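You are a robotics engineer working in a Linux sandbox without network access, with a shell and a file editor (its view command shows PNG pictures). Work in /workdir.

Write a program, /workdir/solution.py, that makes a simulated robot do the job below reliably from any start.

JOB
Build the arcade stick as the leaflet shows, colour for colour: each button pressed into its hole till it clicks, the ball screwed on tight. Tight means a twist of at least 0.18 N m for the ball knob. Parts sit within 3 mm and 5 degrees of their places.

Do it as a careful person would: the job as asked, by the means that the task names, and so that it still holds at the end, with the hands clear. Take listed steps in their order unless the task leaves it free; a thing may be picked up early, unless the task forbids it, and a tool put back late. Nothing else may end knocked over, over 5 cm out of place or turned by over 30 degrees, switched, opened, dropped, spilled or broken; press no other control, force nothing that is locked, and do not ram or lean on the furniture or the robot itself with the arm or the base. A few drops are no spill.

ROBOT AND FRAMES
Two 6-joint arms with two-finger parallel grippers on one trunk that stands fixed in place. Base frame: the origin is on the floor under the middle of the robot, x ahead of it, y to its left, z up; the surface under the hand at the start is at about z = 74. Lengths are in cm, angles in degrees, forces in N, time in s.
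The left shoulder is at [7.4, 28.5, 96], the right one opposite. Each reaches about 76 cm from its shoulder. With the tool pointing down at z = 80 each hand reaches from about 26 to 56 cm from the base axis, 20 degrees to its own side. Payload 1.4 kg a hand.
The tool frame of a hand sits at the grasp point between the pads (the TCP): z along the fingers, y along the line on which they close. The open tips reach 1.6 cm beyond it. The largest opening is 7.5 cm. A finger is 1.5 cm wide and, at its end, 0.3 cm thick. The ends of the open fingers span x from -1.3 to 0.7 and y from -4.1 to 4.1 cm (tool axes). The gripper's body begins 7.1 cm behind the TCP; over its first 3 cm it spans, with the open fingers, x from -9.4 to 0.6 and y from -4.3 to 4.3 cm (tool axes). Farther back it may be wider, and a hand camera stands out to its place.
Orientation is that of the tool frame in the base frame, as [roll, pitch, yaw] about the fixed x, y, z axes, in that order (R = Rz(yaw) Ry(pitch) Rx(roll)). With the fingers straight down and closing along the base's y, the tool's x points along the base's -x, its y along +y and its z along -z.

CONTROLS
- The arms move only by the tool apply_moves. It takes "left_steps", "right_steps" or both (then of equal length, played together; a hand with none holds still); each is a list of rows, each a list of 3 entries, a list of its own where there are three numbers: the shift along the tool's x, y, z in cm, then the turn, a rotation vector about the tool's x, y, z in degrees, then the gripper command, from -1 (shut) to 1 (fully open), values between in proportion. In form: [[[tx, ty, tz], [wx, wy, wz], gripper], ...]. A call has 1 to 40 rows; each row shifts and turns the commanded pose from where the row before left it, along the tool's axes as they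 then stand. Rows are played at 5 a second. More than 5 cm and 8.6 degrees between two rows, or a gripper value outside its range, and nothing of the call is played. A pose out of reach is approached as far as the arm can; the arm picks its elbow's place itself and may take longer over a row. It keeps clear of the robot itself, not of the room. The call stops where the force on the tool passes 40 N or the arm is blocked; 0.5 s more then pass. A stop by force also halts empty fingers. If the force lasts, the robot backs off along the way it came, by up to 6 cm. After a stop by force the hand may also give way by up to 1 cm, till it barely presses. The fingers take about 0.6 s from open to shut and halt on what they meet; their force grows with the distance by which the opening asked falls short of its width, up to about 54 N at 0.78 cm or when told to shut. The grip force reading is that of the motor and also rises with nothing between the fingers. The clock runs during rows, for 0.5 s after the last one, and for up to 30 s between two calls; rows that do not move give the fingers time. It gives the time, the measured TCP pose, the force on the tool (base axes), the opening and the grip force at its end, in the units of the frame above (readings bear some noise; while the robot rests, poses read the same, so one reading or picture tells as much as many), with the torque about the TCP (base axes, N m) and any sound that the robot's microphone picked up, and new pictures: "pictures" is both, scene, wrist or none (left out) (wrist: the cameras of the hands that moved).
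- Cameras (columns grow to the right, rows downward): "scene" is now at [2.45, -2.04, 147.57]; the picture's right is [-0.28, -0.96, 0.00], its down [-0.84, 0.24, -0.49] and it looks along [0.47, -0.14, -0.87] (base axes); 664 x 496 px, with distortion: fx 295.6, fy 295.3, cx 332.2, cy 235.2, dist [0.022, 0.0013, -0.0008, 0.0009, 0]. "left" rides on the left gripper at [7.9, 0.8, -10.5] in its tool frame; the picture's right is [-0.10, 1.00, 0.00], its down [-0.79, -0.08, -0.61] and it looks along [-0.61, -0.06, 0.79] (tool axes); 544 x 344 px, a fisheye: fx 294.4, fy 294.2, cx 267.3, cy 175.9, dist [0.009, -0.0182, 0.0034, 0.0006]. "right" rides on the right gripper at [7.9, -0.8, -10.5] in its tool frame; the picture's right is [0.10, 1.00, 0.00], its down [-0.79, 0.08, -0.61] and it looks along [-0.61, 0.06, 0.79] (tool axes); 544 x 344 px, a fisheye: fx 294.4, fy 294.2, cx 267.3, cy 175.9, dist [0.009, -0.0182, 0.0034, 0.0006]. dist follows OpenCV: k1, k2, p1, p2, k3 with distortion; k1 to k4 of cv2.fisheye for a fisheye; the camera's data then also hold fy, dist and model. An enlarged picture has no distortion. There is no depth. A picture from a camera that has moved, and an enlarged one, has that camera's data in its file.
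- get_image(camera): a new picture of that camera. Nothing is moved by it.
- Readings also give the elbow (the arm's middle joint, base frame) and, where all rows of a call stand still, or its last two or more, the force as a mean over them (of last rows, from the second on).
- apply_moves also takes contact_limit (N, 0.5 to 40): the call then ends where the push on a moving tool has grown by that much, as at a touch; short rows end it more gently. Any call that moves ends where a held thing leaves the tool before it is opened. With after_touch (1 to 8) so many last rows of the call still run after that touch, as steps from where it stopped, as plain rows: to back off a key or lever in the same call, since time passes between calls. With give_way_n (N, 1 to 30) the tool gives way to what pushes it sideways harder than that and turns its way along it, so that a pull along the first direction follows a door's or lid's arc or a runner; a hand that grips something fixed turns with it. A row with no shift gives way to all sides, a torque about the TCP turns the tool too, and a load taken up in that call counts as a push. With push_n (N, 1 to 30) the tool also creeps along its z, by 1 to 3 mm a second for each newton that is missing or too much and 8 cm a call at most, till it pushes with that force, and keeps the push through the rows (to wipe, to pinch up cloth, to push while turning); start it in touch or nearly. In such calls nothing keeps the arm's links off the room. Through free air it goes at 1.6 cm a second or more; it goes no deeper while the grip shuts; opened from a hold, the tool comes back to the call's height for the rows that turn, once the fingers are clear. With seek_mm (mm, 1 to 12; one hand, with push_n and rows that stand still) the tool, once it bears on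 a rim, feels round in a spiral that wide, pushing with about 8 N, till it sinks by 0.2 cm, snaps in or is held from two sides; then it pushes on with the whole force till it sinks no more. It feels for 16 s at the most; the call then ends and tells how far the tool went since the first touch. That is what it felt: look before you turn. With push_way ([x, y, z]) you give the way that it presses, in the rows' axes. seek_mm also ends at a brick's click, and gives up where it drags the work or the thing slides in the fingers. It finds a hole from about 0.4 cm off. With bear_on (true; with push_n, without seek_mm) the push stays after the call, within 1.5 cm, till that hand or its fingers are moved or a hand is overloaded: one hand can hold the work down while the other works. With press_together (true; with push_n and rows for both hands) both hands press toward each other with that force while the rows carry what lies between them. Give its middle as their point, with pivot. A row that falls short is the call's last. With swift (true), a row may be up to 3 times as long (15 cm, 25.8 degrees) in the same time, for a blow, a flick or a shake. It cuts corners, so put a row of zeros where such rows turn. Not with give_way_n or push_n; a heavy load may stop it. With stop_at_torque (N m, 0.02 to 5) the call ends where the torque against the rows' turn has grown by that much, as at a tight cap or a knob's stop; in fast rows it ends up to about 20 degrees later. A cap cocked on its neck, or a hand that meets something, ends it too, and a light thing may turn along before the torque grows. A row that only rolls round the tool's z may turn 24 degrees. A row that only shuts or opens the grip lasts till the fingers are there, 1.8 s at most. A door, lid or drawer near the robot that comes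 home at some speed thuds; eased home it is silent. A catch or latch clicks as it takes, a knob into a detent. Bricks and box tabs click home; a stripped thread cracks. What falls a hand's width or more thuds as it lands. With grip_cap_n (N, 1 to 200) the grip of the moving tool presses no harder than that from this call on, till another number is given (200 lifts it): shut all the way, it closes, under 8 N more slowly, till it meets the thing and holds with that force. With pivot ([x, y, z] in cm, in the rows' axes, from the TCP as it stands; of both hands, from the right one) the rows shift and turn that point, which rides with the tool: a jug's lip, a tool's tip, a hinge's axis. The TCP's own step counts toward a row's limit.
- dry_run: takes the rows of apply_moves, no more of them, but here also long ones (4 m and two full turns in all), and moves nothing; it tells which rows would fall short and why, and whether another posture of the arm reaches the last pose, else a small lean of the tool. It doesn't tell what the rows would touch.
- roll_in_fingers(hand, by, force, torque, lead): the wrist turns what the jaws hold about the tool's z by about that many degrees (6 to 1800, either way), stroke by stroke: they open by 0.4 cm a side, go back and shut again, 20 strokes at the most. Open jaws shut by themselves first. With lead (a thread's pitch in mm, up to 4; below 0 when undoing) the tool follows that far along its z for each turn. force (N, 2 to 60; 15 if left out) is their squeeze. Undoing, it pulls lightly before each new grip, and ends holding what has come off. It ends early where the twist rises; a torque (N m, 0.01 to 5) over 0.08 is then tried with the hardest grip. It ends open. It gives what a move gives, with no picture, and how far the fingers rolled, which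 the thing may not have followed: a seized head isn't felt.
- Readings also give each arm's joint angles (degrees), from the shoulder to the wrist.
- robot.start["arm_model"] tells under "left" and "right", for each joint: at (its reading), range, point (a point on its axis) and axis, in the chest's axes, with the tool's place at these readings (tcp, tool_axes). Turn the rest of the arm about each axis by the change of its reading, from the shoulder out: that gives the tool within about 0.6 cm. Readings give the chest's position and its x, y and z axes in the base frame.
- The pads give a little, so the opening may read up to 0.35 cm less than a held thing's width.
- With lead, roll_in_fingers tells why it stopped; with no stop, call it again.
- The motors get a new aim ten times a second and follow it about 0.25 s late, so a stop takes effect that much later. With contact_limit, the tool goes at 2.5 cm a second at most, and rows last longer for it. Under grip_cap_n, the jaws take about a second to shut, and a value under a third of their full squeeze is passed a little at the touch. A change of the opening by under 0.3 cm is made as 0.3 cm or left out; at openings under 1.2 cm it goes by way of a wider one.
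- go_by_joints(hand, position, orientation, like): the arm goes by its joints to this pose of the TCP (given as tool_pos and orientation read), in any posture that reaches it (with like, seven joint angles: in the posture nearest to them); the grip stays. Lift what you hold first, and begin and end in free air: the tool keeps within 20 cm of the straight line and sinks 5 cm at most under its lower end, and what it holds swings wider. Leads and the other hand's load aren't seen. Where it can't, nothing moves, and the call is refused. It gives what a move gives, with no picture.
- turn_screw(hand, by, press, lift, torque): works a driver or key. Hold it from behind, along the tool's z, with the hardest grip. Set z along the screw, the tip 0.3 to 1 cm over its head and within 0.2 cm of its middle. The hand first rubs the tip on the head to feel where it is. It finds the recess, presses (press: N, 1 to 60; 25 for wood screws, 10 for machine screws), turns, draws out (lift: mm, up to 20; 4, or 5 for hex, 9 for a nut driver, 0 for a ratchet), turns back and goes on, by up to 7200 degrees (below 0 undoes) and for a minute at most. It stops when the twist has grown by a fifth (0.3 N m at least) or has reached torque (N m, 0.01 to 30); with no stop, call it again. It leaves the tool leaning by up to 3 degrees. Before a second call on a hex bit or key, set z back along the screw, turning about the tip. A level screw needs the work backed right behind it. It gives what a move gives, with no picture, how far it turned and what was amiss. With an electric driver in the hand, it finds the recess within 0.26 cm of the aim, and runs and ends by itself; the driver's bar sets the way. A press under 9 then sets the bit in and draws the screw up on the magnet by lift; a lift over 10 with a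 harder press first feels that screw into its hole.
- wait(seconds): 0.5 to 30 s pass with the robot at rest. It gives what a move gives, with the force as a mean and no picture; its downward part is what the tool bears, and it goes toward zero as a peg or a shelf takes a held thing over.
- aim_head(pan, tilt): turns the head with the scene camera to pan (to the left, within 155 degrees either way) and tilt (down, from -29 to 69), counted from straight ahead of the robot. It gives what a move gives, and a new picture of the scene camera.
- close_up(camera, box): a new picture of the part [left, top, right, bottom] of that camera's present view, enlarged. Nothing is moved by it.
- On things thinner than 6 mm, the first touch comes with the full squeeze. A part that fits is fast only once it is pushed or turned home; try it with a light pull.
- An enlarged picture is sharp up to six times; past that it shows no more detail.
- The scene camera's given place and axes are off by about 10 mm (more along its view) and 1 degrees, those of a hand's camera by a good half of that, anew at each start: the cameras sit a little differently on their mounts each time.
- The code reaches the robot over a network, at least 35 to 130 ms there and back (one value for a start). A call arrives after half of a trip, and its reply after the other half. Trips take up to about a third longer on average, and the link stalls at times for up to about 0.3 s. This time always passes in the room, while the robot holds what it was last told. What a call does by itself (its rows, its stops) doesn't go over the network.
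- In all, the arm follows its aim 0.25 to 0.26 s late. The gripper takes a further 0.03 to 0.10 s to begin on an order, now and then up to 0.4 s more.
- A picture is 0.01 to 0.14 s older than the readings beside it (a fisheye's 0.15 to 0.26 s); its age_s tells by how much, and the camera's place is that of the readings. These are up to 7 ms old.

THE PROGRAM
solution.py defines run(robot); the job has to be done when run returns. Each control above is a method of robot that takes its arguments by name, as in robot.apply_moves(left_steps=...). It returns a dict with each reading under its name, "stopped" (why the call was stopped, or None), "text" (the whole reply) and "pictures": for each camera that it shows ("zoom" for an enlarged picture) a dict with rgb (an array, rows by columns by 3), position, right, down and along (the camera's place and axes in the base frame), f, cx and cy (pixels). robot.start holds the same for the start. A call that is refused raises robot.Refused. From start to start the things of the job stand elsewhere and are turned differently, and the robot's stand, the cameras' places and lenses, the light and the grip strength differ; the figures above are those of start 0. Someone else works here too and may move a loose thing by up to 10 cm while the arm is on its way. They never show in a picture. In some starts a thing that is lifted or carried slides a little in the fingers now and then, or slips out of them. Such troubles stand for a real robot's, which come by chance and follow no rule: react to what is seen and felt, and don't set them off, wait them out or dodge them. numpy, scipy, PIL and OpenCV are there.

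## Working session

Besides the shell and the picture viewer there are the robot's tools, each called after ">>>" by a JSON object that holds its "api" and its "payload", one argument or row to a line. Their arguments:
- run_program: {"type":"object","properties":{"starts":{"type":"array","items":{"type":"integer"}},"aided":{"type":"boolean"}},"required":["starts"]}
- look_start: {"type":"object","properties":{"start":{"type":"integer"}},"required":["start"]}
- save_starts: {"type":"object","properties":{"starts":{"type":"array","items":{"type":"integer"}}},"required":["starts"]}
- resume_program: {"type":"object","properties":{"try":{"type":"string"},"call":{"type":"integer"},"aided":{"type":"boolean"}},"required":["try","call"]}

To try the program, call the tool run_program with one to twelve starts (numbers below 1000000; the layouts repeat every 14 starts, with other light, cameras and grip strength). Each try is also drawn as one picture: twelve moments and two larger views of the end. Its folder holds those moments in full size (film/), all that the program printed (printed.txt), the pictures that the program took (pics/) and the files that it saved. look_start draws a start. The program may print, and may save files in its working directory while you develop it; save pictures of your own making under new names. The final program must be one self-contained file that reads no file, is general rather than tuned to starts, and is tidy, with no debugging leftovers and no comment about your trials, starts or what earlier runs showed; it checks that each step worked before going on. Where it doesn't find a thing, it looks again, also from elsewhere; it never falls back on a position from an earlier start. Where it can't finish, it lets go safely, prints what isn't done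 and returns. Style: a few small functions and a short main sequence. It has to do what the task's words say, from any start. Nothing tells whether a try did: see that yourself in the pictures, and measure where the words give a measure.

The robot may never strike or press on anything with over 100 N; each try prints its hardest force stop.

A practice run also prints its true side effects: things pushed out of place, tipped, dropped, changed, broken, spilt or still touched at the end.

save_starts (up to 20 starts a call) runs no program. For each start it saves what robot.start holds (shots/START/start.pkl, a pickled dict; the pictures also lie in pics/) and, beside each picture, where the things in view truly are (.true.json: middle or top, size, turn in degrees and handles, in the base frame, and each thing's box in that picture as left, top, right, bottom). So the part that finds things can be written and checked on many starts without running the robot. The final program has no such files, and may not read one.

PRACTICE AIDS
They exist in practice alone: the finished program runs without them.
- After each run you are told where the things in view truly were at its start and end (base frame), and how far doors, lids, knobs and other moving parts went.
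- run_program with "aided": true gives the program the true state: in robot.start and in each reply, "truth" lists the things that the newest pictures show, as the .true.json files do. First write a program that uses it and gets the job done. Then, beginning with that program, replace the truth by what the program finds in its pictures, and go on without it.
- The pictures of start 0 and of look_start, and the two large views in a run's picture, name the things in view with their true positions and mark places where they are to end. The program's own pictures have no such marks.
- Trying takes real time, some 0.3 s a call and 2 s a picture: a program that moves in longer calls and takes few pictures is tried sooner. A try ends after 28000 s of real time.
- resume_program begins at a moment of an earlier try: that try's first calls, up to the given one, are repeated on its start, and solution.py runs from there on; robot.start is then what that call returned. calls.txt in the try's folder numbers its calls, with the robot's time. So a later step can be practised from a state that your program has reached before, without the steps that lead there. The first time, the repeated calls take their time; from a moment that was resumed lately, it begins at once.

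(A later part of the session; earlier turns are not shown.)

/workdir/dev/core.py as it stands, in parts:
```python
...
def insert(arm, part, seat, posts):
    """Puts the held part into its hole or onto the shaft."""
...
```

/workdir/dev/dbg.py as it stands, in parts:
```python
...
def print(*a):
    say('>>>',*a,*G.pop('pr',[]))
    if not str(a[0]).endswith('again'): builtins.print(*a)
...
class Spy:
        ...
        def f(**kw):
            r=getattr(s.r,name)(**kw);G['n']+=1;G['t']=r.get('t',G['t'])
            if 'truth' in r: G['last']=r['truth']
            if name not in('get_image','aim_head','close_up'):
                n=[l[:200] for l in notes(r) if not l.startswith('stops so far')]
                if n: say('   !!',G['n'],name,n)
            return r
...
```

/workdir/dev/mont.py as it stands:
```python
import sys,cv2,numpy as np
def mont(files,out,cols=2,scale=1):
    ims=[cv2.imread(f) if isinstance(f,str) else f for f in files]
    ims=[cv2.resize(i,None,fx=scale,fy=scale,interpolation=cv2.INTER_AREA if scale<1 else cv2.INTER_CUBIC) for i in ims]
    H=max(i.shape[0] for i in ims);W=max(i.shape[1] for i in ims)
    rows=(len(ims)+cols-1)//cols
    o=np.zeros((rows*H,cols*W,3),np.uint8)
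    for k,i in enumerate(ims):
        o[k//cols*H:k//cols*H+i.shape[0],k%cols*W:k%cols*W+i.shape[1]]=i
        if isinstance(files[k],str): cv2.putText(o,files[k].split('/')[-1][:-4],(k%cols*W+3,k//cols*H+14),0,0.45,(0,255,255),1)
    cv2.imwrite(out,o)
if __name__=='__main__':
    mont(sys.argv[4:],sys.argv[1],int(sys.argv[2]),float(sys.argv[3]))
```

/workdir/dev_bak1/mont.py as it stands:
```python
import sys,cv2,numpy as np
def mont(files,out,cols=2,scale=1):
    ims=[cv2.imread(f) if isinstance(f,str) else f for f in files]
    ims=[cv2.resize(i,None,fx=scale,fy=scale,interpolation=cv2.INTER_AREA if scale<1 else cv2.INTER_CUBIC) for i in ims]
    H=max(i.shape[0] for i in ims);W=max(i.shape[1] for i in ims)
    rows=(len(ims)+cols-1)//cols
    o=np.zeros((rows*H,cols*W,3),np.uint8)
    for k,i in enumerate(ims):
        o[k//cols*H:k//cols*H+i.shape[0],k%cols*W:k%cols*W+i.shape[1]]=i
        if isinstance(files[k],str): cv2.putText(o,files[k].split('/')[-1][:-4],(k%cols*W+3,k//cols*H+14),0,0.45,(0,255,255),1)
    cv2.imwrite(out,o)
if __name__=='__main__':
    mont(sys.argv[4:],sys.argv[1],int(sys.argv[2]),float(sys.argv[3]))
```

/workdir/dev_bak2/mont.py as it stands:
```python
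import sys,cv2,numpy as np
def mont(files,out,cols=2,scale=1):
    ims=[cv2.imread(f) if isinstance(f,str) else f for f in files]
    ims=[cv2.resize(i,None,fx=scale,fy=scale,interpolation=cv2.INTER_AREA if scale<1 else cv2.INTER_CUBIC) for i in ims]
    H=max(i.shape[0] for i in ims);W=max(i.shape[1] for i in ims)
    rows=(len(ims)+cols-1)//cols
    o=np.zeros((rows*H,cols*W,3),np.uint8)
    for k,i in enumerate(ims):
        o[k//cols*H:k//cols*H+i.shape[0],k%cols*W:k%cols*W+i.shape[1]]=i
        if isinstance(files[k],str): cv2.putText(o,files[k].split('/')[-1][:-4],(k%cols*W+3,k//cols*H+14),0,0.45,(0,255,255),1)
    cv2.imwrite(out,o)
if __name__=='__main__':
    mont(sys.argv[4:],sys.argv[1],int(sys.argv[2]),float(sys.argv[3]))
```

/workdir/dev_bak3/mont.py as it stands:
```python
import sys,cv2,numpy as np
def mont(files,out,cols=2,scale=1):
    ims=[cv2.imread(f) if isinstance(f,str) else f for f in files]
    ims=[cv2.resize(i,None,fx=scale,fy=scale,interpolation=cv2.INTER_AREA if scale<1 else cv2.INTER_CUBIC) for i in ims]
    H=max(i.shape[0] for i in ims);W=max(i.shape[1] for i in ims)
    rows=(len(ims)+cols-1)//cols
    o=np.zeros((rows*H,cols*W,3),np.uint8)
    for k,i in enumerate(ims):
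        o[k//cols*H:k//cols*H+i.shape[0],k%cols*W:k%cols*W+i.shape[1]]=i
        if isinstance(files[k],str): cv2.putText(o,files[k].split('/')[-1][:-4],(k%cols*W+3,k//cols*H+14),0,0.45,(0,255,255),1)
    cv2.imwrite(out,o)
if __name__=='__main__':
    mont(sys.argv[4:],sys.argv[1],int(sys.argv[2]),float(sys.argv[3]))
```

```bash
cd /workdir/dev; cat dbg.py e19.py full.py mk.sh ed.py kv.py
```

```text
# ---- debugging
import pickle,traceback,time,builtins,os
np.set_printoptions(precision=2,suppress=True,linewidth=220)
LOG=[];_f=None;G={'n':0,'t':0,'C':None,'last':None}
def say(*a):
    global _f
    if _f is None: _f=open('dbg.txt','w')
    builtins.print(*a,file=_f,flush=True)
def print(*a):
    say('>>>',*a,*G.pop('pr',[]))
    if not str(a[0]).endswith('again'): builtins.print(*a)
def keep(tag,view=None,**kw):
    if view is not None:
        kw.update(rgb=view.rgb.astype(np.uint8),f=view.f,centre=view.centre,T=view.T.copy(),jaws=view.jaws)
    LOG.append(tag)
    pickle.dump(dict(tag=tag,**kw),open(f'k{len(LOG):03d}_{tag}.pkl','wb'));return len(LOG)
def notes(r): return [l for l in r['text'].split('\n') if not l.startswith(('left_','right_','left joints','right joints','chest','head','t:'))]
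class Spy:
    def __init__(s,r): s.r=r;s.start=r.start;s.Refused=r.Refused
    def __getattr__(s,name):
        def f(**kw):
            r=getattr(s.r,name)(**kw);G['n']+=1;G['t']=r.get('t',G['t'])
            if 'truth' in r: G['last']=r['truth']
            if name not in('get_image','aim_head','close_up'):
                n=[l[:200] for l in notes(r) if not l.startswith('stops so far')]
                if n: say('   !!',G['n'],name,n)
            return r
        return f
def true(name,near):
    if not G['last'] or G['C'] is None: return ''
    c=[t for t in G['last'] if 'case' in t['name']]
    if c: G['C']=pose(np.r_[c[0]['centre'][:2],80],turn(UP*(c[0]['yaw']+90)))
    L=[(apply(inv(G['C']),t['centre']),t.get('tilt'),t.get('yaw')) for t in G['last'] if name in t['name']]
    return min(L,key=lambda t:np.linalg.norm(t[0]-near)) if L else ''
def wrap(name,before=None,after=None,owner=None):
    f=getattr(owner,name) if owner else globals()[name]
    def g(*a,**k):
        if before: before(*a,**k)
        r=f(*a,**k)
        if after: after(r,*a,**k)
        return r
    setattr(owner,name,g) if owner else globals().__setitem__(name,g)
def st(a): return f'tool {a.tool[:3,3]} dq {a.sent-a.q} F {a.reply[a.side+"_force"]} w {a.width} {a.reply[a.side+"_grasp_force"]}'
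FITS=[]
wrap('fit_part',after=lambda r,*a:FITS.append(r))
def _see(r,view,shape,colour,poses,*a,**k):
    T,share=max(FITS,key=lambda f:f[1]);m=apply(T,UP*shape.height/2);import sys;who=sys._getframe(2).f_code.co_name
    n=keep(who,view,P=T,shape=shape.name,colour=colour,poses=poses,a=a,k=k)
    say(f'    k{n} {who} {colour} {shape.name}','OK' if r is not None else 'none',f'{share:.2f} {colour_share(view,shape,T,colour):.2f}',m,'d',m-apply(poses[0],UP*shape.height/2),f'tilt {angle(T[:3,2],UP):.1f}',true(shape.name,m))
wrap('see',before=lambda *a,**k:FITS.clear(),after=_see)
def _fp0(view,*a): G['T']=view.T
def _fp(r,view,*a):
    import sys;who=sys._getframe(2).f_code.co_name;n=keep(who,view) if who=='find_panel' or r<300 else 0
    if who!='calibrate' or r<320: say(f'    k{n} {who} marks',r,'cam z',round(view.T[2,3],1),to_vector(view.T@inv(G['T'])) if who=='find_case' else '')
wrap('fit_panel',before=_fp0,after=_fp)
wrap('find_panel',after=lambda r,a,p:say('      offset',apply(a.offset,p)-p,to_vector(a.offset)[3:]))
wrap('survey',after=lambda r,eye:say('    survey',*[f'{c[0]}({p[0]:.0f},{p[1]:.0f})' for c,p in r]))
wrap('plan',after=lambda r,*a,**k:say('  plan',r[0].side,'lean',round(angle(inv(r[1])[:3,2],-UP)),'from',r[2][:3,3],'to',None if r[3] is None else (r[3][:3,3],r[3][:3,2])))
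wrap('pick',after=lambda r,a,*x:say('    picked',st(a)))
_feel=feel_down
def feel_down(a,goal,*x):
    G['fd']=(goal,[],a.borne);r='EXC'
    try:
        r=_feel(a,goal,*x);return r
    finally:
        say('    feel',r,len(G['fd'][1]),'foot',(a.tool@a.hold)[:3,3]-goal,'|',*G['fd'][1][:-1]);G['fd']=None
def _s0(*a): G['nudges']=0
def _s1(r,a,T,tol):
    if G['nudges']>7: say('      settle',G['nudges'],T[:3,3]-a.tool[:3,3])
wrap('settle',before=_s0,after=_s1,owner=Arm)
def _wu(r,q,f): G['force']=-f[2]
wrap('wind_up',after=_wu)
def _pl(r,a,path,*x,**k):
    G['nudges']=G.get('nudges',0)+1;F=G.pop('force',0)
    if G.get('fd'):
        e=(a.tool@a.hold)[:3,3]-G['fd'][0];G['fd'][1].append(f'{e[2]:.1f}{"w" if len(path)>1 else ""}({10*np.hypot(*e[:2]):.1f}'+(f',{F:g}:{a.borne-G["fd"][2]:.0f})' if F else ')'))
    elif F: G.setdefault('pr',[]).append(f'{F:.0f}:{a.borne:.0f}{apply(a.tool,(.45,0,1.6)).round(1)}');G['pa']=a
    if k.get('pace')==4: say('    stroke',a.twist,st(a))
wrap('play',after=_pl,owner=Arm)
def _pr(r,arms,hole,posts): say('  press',G['pa'].side,round(angle(G['pa'].tool[:3,2],-UP)),hole,*G.pop('pr'))
wrap('press',after=_pr)
wrap('widest_stroke',after=lambda r,*a:say('  stroke',r[0].side,len(r[1]),round(angle(r[1][0][:3,2],-UP))))
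def _ck(j,shape,colour,seat):
    say(f'== {colour} {shape.name} {seat} call {G["n"]} t {G["t"]} wall {time.time()-G["w"]:.0f}')
    skip=('robot','reply','lens','aims')
    pickle.dump(dict(n=G['n'],C=G['C'],arms=[{k:v for k,v in vars(a).items() if k not in skip} for a in j.arms],to_case=j.head.to_case,
        lens={k:v for k,v in j.head.lens.items()},fitted=[(p.shape.name,p.colour,p.T) for p in j.fitted],posts=j.posts,colours=G['colours']),open(f'ck{G["n"]}.pkl','wb'))
wrap('bring',before=_ck,owner=Job)
def _pp(r,j):
    G['colours']=r;say('leaflet',r,'case',inv(j.head.to_case)[:3,3])
    for a in j.arms: say(' ',a.side,len(a.sightings),a.errors[:6])
wrap('prepare',after=_pp,owner=Job)
def resume(robot,f):
    d=pickle.load(open('/workdir/runs/'+f,'rb'));j=Job.__new__(Job);j.arms=[];G.update(n=d['n'],C=d['C'],colours=d['colours'])
    for v in d['arms']:
        a=Arm.__new__(Arm);a.aim_known=True;a.__dict__.update(v);a.aim=v.get('aim',forward(a.sent));a.robot=robot;a.lens=robot.get_image(camera=a.side)['pictures'][a.side];a.read(robot.wait(seconds=.5));j.arms.append(a)
    h=j.head=Head.__new__(Head);h.robot=robot;h.to_case=d['to_case'];h.lens=d['lens'];h.aims=itertools.cycle(((-20,45),(20,45),(0,60),(0,50)))
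    j.fitted=[Part(globals()[n.upper()],c,T) for n,c,T in d['fitted']];j.posts=d['posts'];return j
def rest_of(j,upto=11):
    steps=[lambda c=c,h=h:j.fit_button(c,h) for c,h in zip(G['colours'],HOLES)]+[lambda:j.slip_on(SLEEVE,'blue'),lambda:j.slip_on(WASHER,'orange'),lambda:j.fit_ball('blue')]
    for s in steps[len(j.fitted):upto]: s()
    print('done')
main=run
def run(robot):
    G['w']=time.time();c=[t for t in robot.start.get('truth',[]) if 'case' in t['name']]
    if c: G['C']=pose(np.r_[c[0]['centre'][:2],80],turn(UP*(c[0]['yaw']+90)))
    try: main(Spy(robot))
    except Exception: print(traceback.format_exc())
    say('end call',G['n'],'t',G['t'],'wall',round(time.time()-G['w']))
_insert=insert
rng=np.random.default_rng(int(time.time()*1000)%100000)
DONE=set()
def insert(arm,part,seat,posts):
    trials={BUTTON:[(.2,25),(.35,25)],WASHER:[(0,25),(0,25),(.08,25),(0,50),(.08,50)]}.get(part.shape,[]) if part.shape not in DONE else []
    DONE.add(part.shape);arm.offset=np.eye(4)
    for e,g in trials:
        if g>25: arm.set_grip(0,grip_cap_n=g)
        T=line_up(arm,part,seat,posts)
        if T is None: say('  slid');continue
        d=e*level(rng.uniform(0,360));say('  TRIAL',part.shape.name,e,g,arm.side,round(angle(arm.tool[:3,2],-UP)),arm.width)
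        r=feel_down(arm,T[:3,3]+d,PUSHES[part.shape],.3)
        arm.move(shifted(arm.tool,3.5*UP))
    _insert(arm,part,seat,posts)
def main(robot):
    j=Job(robot);c=j.prepare()
    j.fit_button(c[3],HOLES[3]);j.fitted=j.fitted*8
    j.slip_on(SLEEVE,'blue');j.slip_on(WASHER,'orange');j.fit_ball('blue');print('done')

#!/bin/bash
cd /workdir/dev; cat $(ls m[0-9]_*.py) > core.py
[ -n "$1" ] && cat core.py dbg.py "$@" > ../solution.py
true
def sub(f,a,b):
    s=open(f).read();assert s.count(a)==1,(f,a,s.count(a));open(f,'w').write(s.replace(a,b))
def fun(f,name,new,indent=''):
    """replace a whole def"""
    import re
    s=open(f).read();m=re.search(r'^%sdef %s\(.*?(?=\n\n%s^%s(?:def |class |@|#|[A-Z_]+[ ,])|\n\n\n|\Z)'%(indent,name,'' if indent else r'\n',indent),s,re.S|re.M);assert m,name
    end=m.end()
    open(f,'w').write(s[:m.start()]+new.strip('\n')+('\n' if s[end:].strip()=='' and not s[end:].startswith('\n') else '')+s[end:])
import sys,pickle,glob,cv2,numpy as np
from mont import mont
def loadk(f): return pickle.load(open(f,'rb'))
if __name__=='__main__':
    ims=[]
    for f in sys.argv[4:]:
        d=loadk(f)
        if 'rgb' not in d: continue
        im=np.ascontiguousarray(d['rgb'][::-1,::-1,::-1] if d['rgb'].shape[0]==544 else d['rgb'][:,:,::-1])
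        cv2.putText(im,f.split('/')[-1][:-4],(3,20),0,0.7,(0,255,255),2);ims.append(im)
    mont(ims,sys.argv[1],int(sys.argv[2]),float(sys.argv[3]))
```

```bash
cd /workdir/runs; for s in 23 18; do echo "#### $s"; sed -n '/== orange/,$p' 027_start$s/dbg.txt | cut -c1-260 | head -50; done
```

```text
#### 23
== orange washer [0.  7.8 0. ] call 305 t 393.5 wall 700
    k0 find_case marks 551 cam z 68.5 [-0. -0.  0.  0.  0.  0.]
    k42 seated orange washer none 0.26 0.00 [-0.    7.8   1.24] d [-0.    0.    1.13] tilt 1.4 (array([-6.8, 24. , -4.2]), 0, -90.0)
    survey r(-27,-20) r(-14,3) y(-31,17) y(-22,-16) y(-8,23) g(-24,-5) g(-7,-26) w(-30,1) w(1,-10) b(-3,-20) b(-1,8)
    survey r(-28,-18) r(-15,4) y(-32,18) y(-22,-14) g(-24,-4) g(-7,-25) w(-30,1) w(-21,33) w(-20,42) w(-10,17) w(-2,-7) w(13,41) w(14,29) w(13,25) w(5,3) w(15,12) b(-4,-19) b(-2,9)
    survey r(-28,-20) r(-15,3) y(-32,13) y(-22,-17) y(-20,53) y(-10,20) g(-24,-7) g(-7,-28) w(-45,-4) w(-31,1) w(-15,-4) w(-4,-8) w(-4,7) w(-3,-2) w(-3,2) w(4,-18) w(-4,8) w(4,-27) w(6,-50) w(6,-7) w(3,3) w(15,-8) b(-5,-21) b(-3,5) o(-6,-11)
    k43 inspect orange washer none 0.25 0.00 [ -4.81 -12.57   0.64] d [ 1.23 -1.08  0.53] tilt 0.1 (array([-6.8, 24. , -4.2]), 0, -90.0)
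>>> no loose orange washer is in sight; trying again
    k0 find_case marks 551 cam z 69.4 [ 0.15  0.27  0.16  0.51  0.01 -0.03]
    k44 seated orange washer none 0.25 0.00 [0.   7.8  1.28] d [0.   0.   1.17] tilt 0.5 (array([-6.8, 24. , -4.2]), 0, -90.0)
    survey r(-27,-20) r(-14,3) y(-31,17) y(-22,-16) y(-8,24) g(-24,-5) g(-6,-26) w(-30,1) w(1,-10) b(-3,-20) b(-1,8)
    survey r(-28,-18) r(-15,5) y(-31,18) y(-22,-14) g(-24,-4) g(-7,-25) w(-46,-3) w(-30,1) w(-21,33) w(-19,42) w(-10,17) w(6,38) w(-1,-7) w(13,41) w(15,29) w(15,13) b(-4,-19) b(-1,9)
    survey r(-28,-20) r(-15,3) y(-32,14) y(-22,-17) y(-20,53) y(-10,20) g(-24,-6) g(-7,-27) w(-31,2) w(-14,-3) w(-4,-8) w(-3,8) w(-3,-2) w(3,39) w(-4,8) w(4,-17) w(4,-27) w(7,-49) w(-2,-13) w(4,4) w(15,-8) b(-4,-20) b(-3,5) o(-5,-11)
    k45 inspect orange washer none 0.26 0.00 [ -3.94 -11.12   0.64] d [ 1.05 -0.38  0.53] tilt 0.4 (array([-6.8, 24. , -4.2]), 0, -90.0)
>>> no loose orange washer is in sight; trying again
    k0 find_case marks 553 cam z 69.4 [-0.1  -0.61  0.08 -0.99 -0.21  0.  ]
    k46 seated orange washer none 0.27 0.00 [-0.    7.81  1.26] d [-0.    0.01  1.15] tilt 1.5 (array([-6.8, 24. , -4.2]), 0, -90.0)
    survey r(-27,-19) r(-14,3) y(-31,17) y(-22,-16) g(-24,-5) g(-7,-26) w(-30,1) w(1,-10) b(-3,-20) b(-1,8)
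    survey r(-28,-19) r(-15,4) y(-32,17) y(-22,-15) g(-24,-5) g(-7,-25) w(-30,0) w(-21,33) w(-19,42) w(-10,16) w(-3,10) w(-1,-8) w(13,41) w(15,12) w(16,28) b(-3,-20) b(-1,8)
    survey r(-28,-20) r(-15,3) y(-32,13) y(-22,-17) y(-20,53) y(-10,19) g(-24,-7) g(-7,-28) w(-31,1) w(-14,-4) w(-4,-8) w(-3,8) w(-3,-2) w(4,-18) w(-4,8) w(4,-27) w(7,-50) w(6,-7) w(4,3) w(15,-9) b(-4,-21) b(-3,5) o(-5,-11)
    k47 inspect orange washer none 0.26 0.00 [ -4.1  -11.8    0.72] d [ 1.19 -0.45  0.61] tilt 0.4 (array([-6.8, 24. , -4.2]), 0, -90.0)
>>> no loose orange washer is in sight; trying again
    k0 find_case marks 550 cam z 67.0 [-0.15  0.42 -0.39  0.49  0.19  0.08]
    k48 seated orange washer none 0.26 0.00 [-0.    7.82  1.28] d [-0.    0.02  1.17] tilt 0.4 (array([-6.8, 24. , -4.2]), 0, -90.0)
    survey r(-27,-19) r(-14,3) y(-31,17) y(-22,-16) y(-8,23) g(-24,-5) g(-6,-26) w(-30,1) w(1,-10) b(-3,-20) b(-1,8)
    survey r(-28,-18) r(-16,5) y(-32,18) y(-22,-14) g(-24,-4) g(-7,-24) w(-46,-3) w(-45,-9) w(-31,1) w(-21,33) w(-20,42) w(-11,17) w(-4,11) w(-2,-7) w(12,41) w(14,29) w(13,25) w(5,3) w(15,12) b(-4,-18) b(-2,9)
    survey r(-28,-20) r(-15,2) y(-32,13) y(-23,-17) y(-10,19) g(-24,-7) g(-8,-28) w(-31,1) w(-15,-4) w(-4,-8) w(-4,6) w(-4,-2) w(-5,7) w(4,-18) w(4,-27) w(6,-50) w(5,-7) w(3,3) w(15,-8) b(-5,-21) b(-3,4) o(-6,-11)
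    k49 inspect orange washer none 0.26 0.00 [ -5.11 -12.65   0.66] d [ 1.22 -1.16  0.55] tilt 0.3 (array([-6.8, 24. , -4.2]), 0, -90.0)
>>> no loose orange washer is in sight; trying again
    k0 find_case marks 551 cam z 68.5 [ 0.09 -0.07  0.16 -0.01 -0.01 -0.03]
    k50 seated orange washer none 0.27 0.00 [-0.    7.81  1.23] d [-0.    0.01  1.12] tilt 1.1 (array([-6.8, 24. , -4.2]), 0, -90.0)
    survey r(-27,-20) r(-14,3) y(-31,17) y(-22,-16) y(-8,24) g(-24,-5) g(-7,-26) w(-30,1) w(1,-10) b(-3,-20) b(-1,8)
    survey r(-28,-18) r(-15,4) y(-32,18) y(-22,-14) g(-24,-4) g(-7,-25) w(-46,-4) w(-45,-10) w(-30,1) w(-21,33) w(-20,42) w(-10,17) w(-2,-7) w(13,41) w(14,29) w(5,3) w(15,12) b(-4,-19) b(-1,8)
    survey r(-28,-20) r(-15,3) y(-32,13) y(-22,-17) y(-20,53) y(-10,20) g(-24,-7) g(-7,-28) w(-31,1) w(-14,-4) w(-4,-8) w(-4,7) w(-3,-2) w(-4,8) w(4,-17) w(4,-27) w(7,-50) w(6,-6) w(3,3) w(15,-8) b(-5,-21) b(-3,5) o(-6,-11)
    k51 inspect orange washer none 0.30 0.00 [ -4.83 -11.72   0.86] d [ 0.76 -0.38  0.75] tilt 0.3 (array([-6.8, 24. , -4.2]), 0, -90.0)
>>> no loose orange washer is in sight; trying again
    k0 find_case marks 552 cam z 69.4 [ 0.15  0.25  0.16  0.51  0.02 -0.05]
    k52 seated orange washer none 0.24 0.00 [-0.    7.81  1.24] d [-0.    0.01  1.13] tilt 1.4 (array([-6.8, 24. , -4.2]), 0, -90.0)
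    survey r(-27,-20) r(-14,3) y(-31,17) y(-22,-16) y(-8,24) g(-24,-5) g(-7,-27) w(-30,1) w(1,-10) b(-3,-20) b(-1,8)
    survey r(-27,-18) r(-15,5) y(-31,18) y(-22,-14) g(-24,-4) g(-7,-25) w(-46,-3) w(-45,-9) w(-30,1) w(-21,33) w(-19,43) w(-10,17) w(-1,-7) w(13,41) w(15,29) w(15,13) b(-3,-19) b(-1,9)
    survey r(-27,-20) r(-15,3) y(-32,14) y(-22,-17) y(-20,53) y(-10,20) g(-24,-6) g(-7,-27) w(-31,2) w(-14,-4) w(-4,-8) w(-3,8) w(-3,-2) w(3,39) w(4,-17) w(-4,8) w(4,-27) w(7,-49) w(-2,-13) w(4,4) w(15,-8) b(-4,-20) b(-3,5) o(-6,-11)
    k53 inspect orange washer none 0.25 0.01 [ -4.29 -12.     0.59] d [ 1.3  -1.11  0.48] tilt 0.1 (array([-6.8, 24. , -4.2]), 0, -90.0)
>>> no loose orange washer is in sight; trying again
    k0 find_case marks 552 cam z 69.4 [-0.11 -0.61  0.07 -0.98 -0.19  0.02]
    k54 seated orange washer none 0.26 0.00 [-0.    7.81  1.27] d [-0.    0.01  1.16] tilt 1.5 (array([-6.8, 24. , -4.2]), 0, -90.0)
    survey r(-27,-20) r(-14,3) y(-31,17) y(-22,-16) g(-24,-5) g(-7,-26) w(-30,1) w(1,-10) b(-3,-20) b(-1,8)
    survey r(-28,-19) r(-15,4) y(-31,17) y(-22,-15) g(-24,-5) g(-7,-25) w(-46,-4) w(-45,-10) w(-30,0) w(-21,33) w(-19,42) w(-10,16) w(-1,-8) w(13,41) w(16,28) w(15,12) b(-3,-20) b(-1,8)
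    survey r(-27,-20) r(-15,3) y(-32,13) y(-22,-17) y(-20,53) y(-10,20) g(-24,-7) g(-7,-28) w(-46,-4) w(-46,-10) w(-31,1) w(-14,-4) w(-4,-8) w(-3,7) w(-3,-2) w(-4,8) w(4,-18) w(4,-27) w(7,-50) w(6,-7) w(4,3) w(15,-9) b(-4,-21) b(-3,5) o(-6,-11)
    k55 inspect orange washer none 0.24 0.01 [ -4.44 -12.64   0.67] d [ 1.3  -1.15  0.56] tilt 0.1 (array([-6.8, 24. , -4.2]), 0, -90.0)
>>> no loose orange washer is in sight; trying again
#### 18
== orange washer [0.  7.8 0. ] call 262 t 348.4 wall 626
    k0 find_case marks 552 cam z 69.6 [ 0. -0. -0. -0.  0. -0.]
    k38 seated orange washer none 0.23 0.00 [0.01 7.8  0.92] d [0.01 0.   0.81] tilt 1.8 (array([-6.8, 24. , -4.2]), 0, -90.0)
    survey r(-26,-11) r(-22,11) y(-14,-22) y(-13,25) g(-26,2) g(-21,-21) w(-22,-5) w(1,-10) w(8,0) w(8,6) b(-2,-24) b(-1,8) o(-7,24)
    k39 inspect orange washer OK 0.72 0.95 [-6.83 24.   -4.13] d [ 0.38 -0.03  0.86] tilt 0.3 (array([-6.8, 24. , -4.2]), 0, -90.0)
  plan left lean 36 from [-6.78 24.02 -4.3 ] to None
    k40 find_part orange washer OK 0.96 0.75 [-7.09 24.16 -4.08] d [-0.31  0.14  0.11] tilt 0.6 (array([-6.8, 24. , -4.2]), 0, -90.0)
    k41 find_part orange washer none 0.83 0.00 [-6.81 24.01 -4.22] d [-0.02 -0.   -0.03] tilt 0.3 (array([-6.8, 24. , -4.2]), 0, -90.0)
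>>> the orange washer is not where it was; trying again
    k0 find_case marks 552 cam z 69.6 [-0.  0.  0.  0. -0.  0.]
    k42 seated orange washer none 0.27 0.00 [0.01 7.8  0.91] d [0.01 0.   0.8 ] tilt 1.8 (array([-6.8, 24. , -4.2]), 0, -90.0)
    survey r(-26,-11) r(-22,11) y(-14,-22) y(-13,25) g(-26,2) g(-20,-21) w(-23,-5) w(1,-10) w(8,0) w(8,6) b(-2,-24) b(-1,8) o(-7,24)
    k43 inspect orange washer OK 0.72 0.95 [-6.82 24.01 -4.14] d [ 0.39 -0.03  0.85] tilt 0.3 (array([-6.8, 24. , -4.2]), 0, -90.0)
  plan left lean 36 from [-6.78 24.02 -4.3 ] to None
    k44 find_part orange washer OK 0.96 0.70 [-7.08 24.18 -4.08] d [-0.3   0.16  0.11] tilt 0.6 (array([-6.8, 24. , -4.2]), 0, -90.0)
    k45 find_part orange washer none 0.81 0.08 [-6.81 23.99 -4.19] d [-0.02 -0.03 -0.  ] tilt 0.3 (array([-6.8, 24. , -4.2]), 0, -90.0)
>>> the orange washer is not where it was; trying again
    k0 find_case marks 552 cam z 69.6 [-0.  0.  0. -0.  0. -0.]
    k46 seated orange washer none 0.25 0.00 [0.01 7.82 0.92] d [0.01 0.02 0.81] tilt 2.0 (array([-6.8, 24. , -4.2]), 0, -90.0)
    survey r(-26,-11) r(-22,11) y(-14,-22) y(-13,25) g(-26,2) g(-20,-21) w(-22,-5) w(1,-10) w(8,-0) w(8,6) b(-2,-24) b(-1,8) o(-7,24)
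    k47 inspect orange washer OK 0.72 0.95 [-6.82 24.01 -4.14] d [ 0.39 -0.03  0.85] tilt 0.3 (array([-6.8, 24. , -4.2]), 0, -90.0)
  plan left lean 40 from [-6.78 24.02 -4.3 ] to None
    k48 find_part orange washer OK 0.95 0.53 [-7.07 24.19 -4.07] d [-0.29  0.17  0.12] tilt 0.6 (array([-6.8, 24. , -4.2]), 0, -90.0)
    k49 find_part orange washer none 0.52 0.00 [-6.31 23.95 -4.37] d [ 0.48 -0.07 -0.18] tilt 0.7 (array([-6.8, 24. , -4.2]), 0, -90.0)
>>> the orange washer is not where it was; trying again
    k0 find_case marks 552 cam z 69.6 [-0. -0.  0.  0.  0.  0.]
    k50 seated orange washer none 0.26 0.00 [0.01 7.8  0.9 ] d [0.01 0.   0.79] tilt 1.7 (array([-6.8, 24. , -4.2]), 0, -90.0)
    survey r(-26,-11) r(-22,11) y(-14,-22) y(-13,25) g(-26,2) g(-20,-21) w(-23,-5) w(1,-10) w(8,0) w(8,6) b(-2,-24) b(-1,8) o(-7,24)
    k51 inspect orange washer OK 0.72 0.95 [-6.81 24.01 -4.15] d [ 0.39 -0.02  0.84] tilt 0.3 (array([-6.8, 24. , -4.2]), 0, -90.0)
  plan left lean 36 from [-6.79 24.02 -4.3 ] to None
    k52 find_part orange washer OK 0.97 0.68 [-7.06 24.28 -4.08] d [-0.27  0.27  0.11] tilt 0.6 (array([-6.8, 24. , -4.2]), 0, -90.0)
    k53 find_part orange washer none 0.82 0.00 [-6.82 23.94 -4.2 ] d [-0.03 -0.08 -0.01] tilt 0.3 (array([-6.8, 24. , -4.2]), 0, -90.0)
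>>> the orange washer is not where it was; trying again
    k0 find_case marks 552 cam z 69.6 [ 0. -0. -0.  0. -0.  0.]
    k54 seated orange washer none 0.26 0.00 [0.01 7.8  0.92] d [0.01 0.   0.81] tilt 2.0 (array([-6.8, 24. , -4.2]), 0, -90.0)
    survey r(-26,-11) r(-22,11) y(-14,-22) y(-13,25) g(-26,2) g(-20,-21) w(-23,-5) w(1,-10) w(8,0) w(8,6) b(-2,-24) b(-1,8) o(-7,24)
    k55 inspect orange washer OK 0.72 0.95 [-6.82 24.   -4.13] d [ 0.38 -0.03  0.86] tilt 0.3 (array([-6.8, 24. , -4.2]), 0, -90.0)
  plan left lean 44 from [-6.78 24.02 -4.3 ] to None
    k56 find_part orange washer OK 0.99 0.53 [-7.07 24.17 -4.08] d [-0.29  0.15  0.11] tilt 0.6 (array([-6.8, 24. , -4.2]), 0, -90.0)
    k57 find_part orange washer none 0.49 0.00 [-6.69 24.01 -4.21] d [ 0.09 -0.01 -0.02] tilt 0.3 (array([-6.8, 24. , -4.2]), 0, -90.0)
>>> the orange washer is not where it was; trying again
    k0 find_case marks 552 cam z 69.6 [ 0. -0. -0. -0. -0. -0.]
    k58 seated orange washer none 0.26 0.00 [0.01 7.8  0.92] d [0.01 0.   0.81] tilt 1.2 (array([-6.8, 24. , -4.2]), 0, -90.0)
    survey r(-26,-11) r(-22,11) y(-14,-22) y(-13,25) g(-26,2) g(-21,-21) w(-23,-5) w(1,-10) w(8,0) w(8,6) b(-2,-24) b(-1,8) o(-7,24)
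    k59 inspect orange washer OK 0.72 0.95 [-6.81 24.01 -4.15] d [ 0.39 -0.03  0.84] tilt 0.3 (array([-6.8, 24. , -4.2]), 0, -90.0)
  plan left lean 40 from [-6.78 24.02 -4.3 ] to None
    k60 find_part orange washer OK 0.97 0.47 [-7.07 24.17 -4.09] d [-0.29  0.15  0.1 ] tilt 0.6 (array([-6.8, 24. , -4.2]), 0, -90.0)
    k61 find_part orange washer none 0.63 0.00 [-6.89 24.03 -4.17] d [-0.1   0.01  0.02] tilt 0.3 (array([-6.8, 24. , -4.2]), 0, -90.0)
>>> the orange washer is not where it was; trying again
    k0 find_case marks 552 cam z 69.6 [-0.  0.  0.  0.  0.  0.]
```

```bash
cd /workdir; python3 dev/kv.py /tmp/a.png 4 0.7 runs/027_start18/k03[9]*.pkl runs/027_start18/k04[01]*.pkl runs/027_start18/k049*.pkl; ls runs/027_start23/pics | head -80 | tail -30; ls runs/027_start23/pics | wc -l
```

```text
096_zoom.json
096_zoom.png
097_zoom.json
097_zoom.png
098_zoom.json
098_zoom.png
099_zoom.json
099_zoom.png
104_zoom.json
104_zoom.png
112_zoom.json
112_zoom.png
117_zoom.json
117_zoom.png
118_zoom.json
118_zoom.png
123_zoom.json
123_zoom.png
164_zoom.json
164_zoom.png
165_zoom.json
165_zoom.png
171_zoom.json
171_zoom.png
207_zoom.json
207_zoom.png
208_zoom.json
208_zoom.png
213_zoom.json
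213_zoom.png
274
```

View /tmp/a.png

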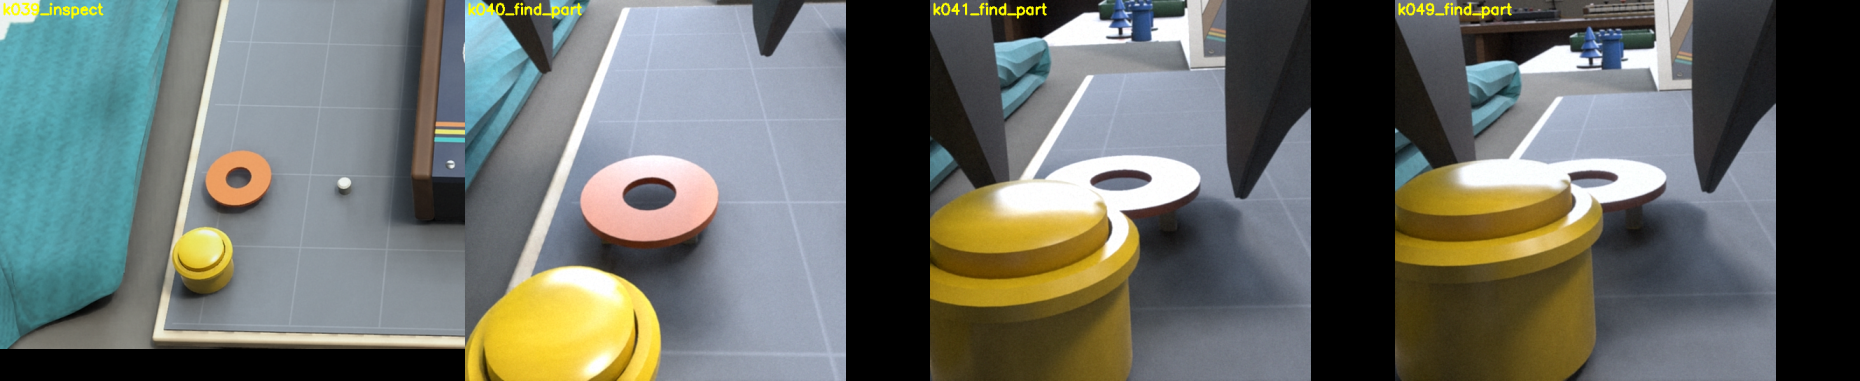

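```bash
cd /workdir; ls runs/027_start23/pics | grep png | awk -F_ '$1>=305' | head -8; python3 - <<'E'
import cv2,glob,numpy as np
fs=sorted(f for f in glob.glob('runs/027_start23/pics/*.png') if 305<=int(f.split('/')[-1].split('_')[0])<=312)
print(fs)
ims=[cv2.imread(f) for f in fs[:4]]
import sys;sys.path.insert(0,'dev')
from mont import mont
mont(ims,'/tmp/a.png',2,1.0)
E
```

```text
309_zoom.png
314_zoom.png
315_zoom.png
322_zoom.png
323_zoom.png
343_zoom.png
344_zoom.png
345_zoom.png
['runs/027_start23/pics/309_zoom.png']
```

View /tmp/a.png

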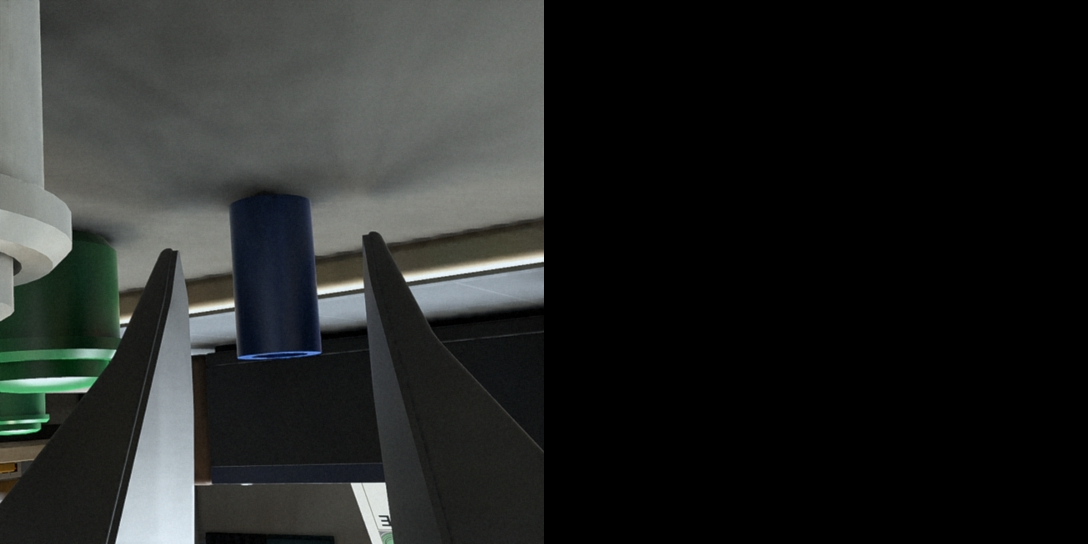

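```bash
cd /workdir; python3 - <<'E'
import cv2,glob,numpy as np
fs=sorted(glob.glob('runs/027_start23/pics/*.png'))
big=[f for f in fs if cv2.imread(f).shape[1]>600]
print([f.split('/')[-1] for f in big])
import sys;sys.path.insert(0,'dev')
from mont import mont
mont([cv2.imread(f) for f in big[-4:]],'/tmp/a.png',2,1.0)
E
```

```text
['000_scene.png', '003_scene.png', '004_scene.png', '005_zoom.png', '006_zoom.png', '056_zoom.png', '057_zoom.png', '058_zoom.png', '059_zoom.png', '096_zoom.png', '097_zoom.png', '098_zoom.png', '099_zoom.png', '234_zoom.png', '235_zoom.png', '236_zoom.png', '237_zoom.png', '275_zoom.png', '292_zoom.png', '293_zoom.png', '294_zoom.png', '295_zoom.png', '343_zoom.png', '344_zoom.png', '345_zoom.png', '351_scene.png', '352_zoom.png', '353_zoom.png', '357_scene.png', '358_zoom.png', '359_zoom.png', '363_scene.png', '364_zoom.png', '365_zoom.png', '369_scene.png', '370_zoom.png', '371_zoom.png', '375_scene.png', '376_zoom.png', '377_zoom.png', '381_scene.png', '382_zoom.png', '383_zoom.png', '387_scene.png', '388_zoom.png', '389_zoom.png', '393_scene.png', '394_zoom.png', '395_zoom.png', '399_scene.png', '400_zoom.png', '401_zoom.png', '405_scene.png', '406_zoom.png', '407_zoom.png', '411_scene.png', '412_zoom.png', '413_zoom.png', '417_scene.png']
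```

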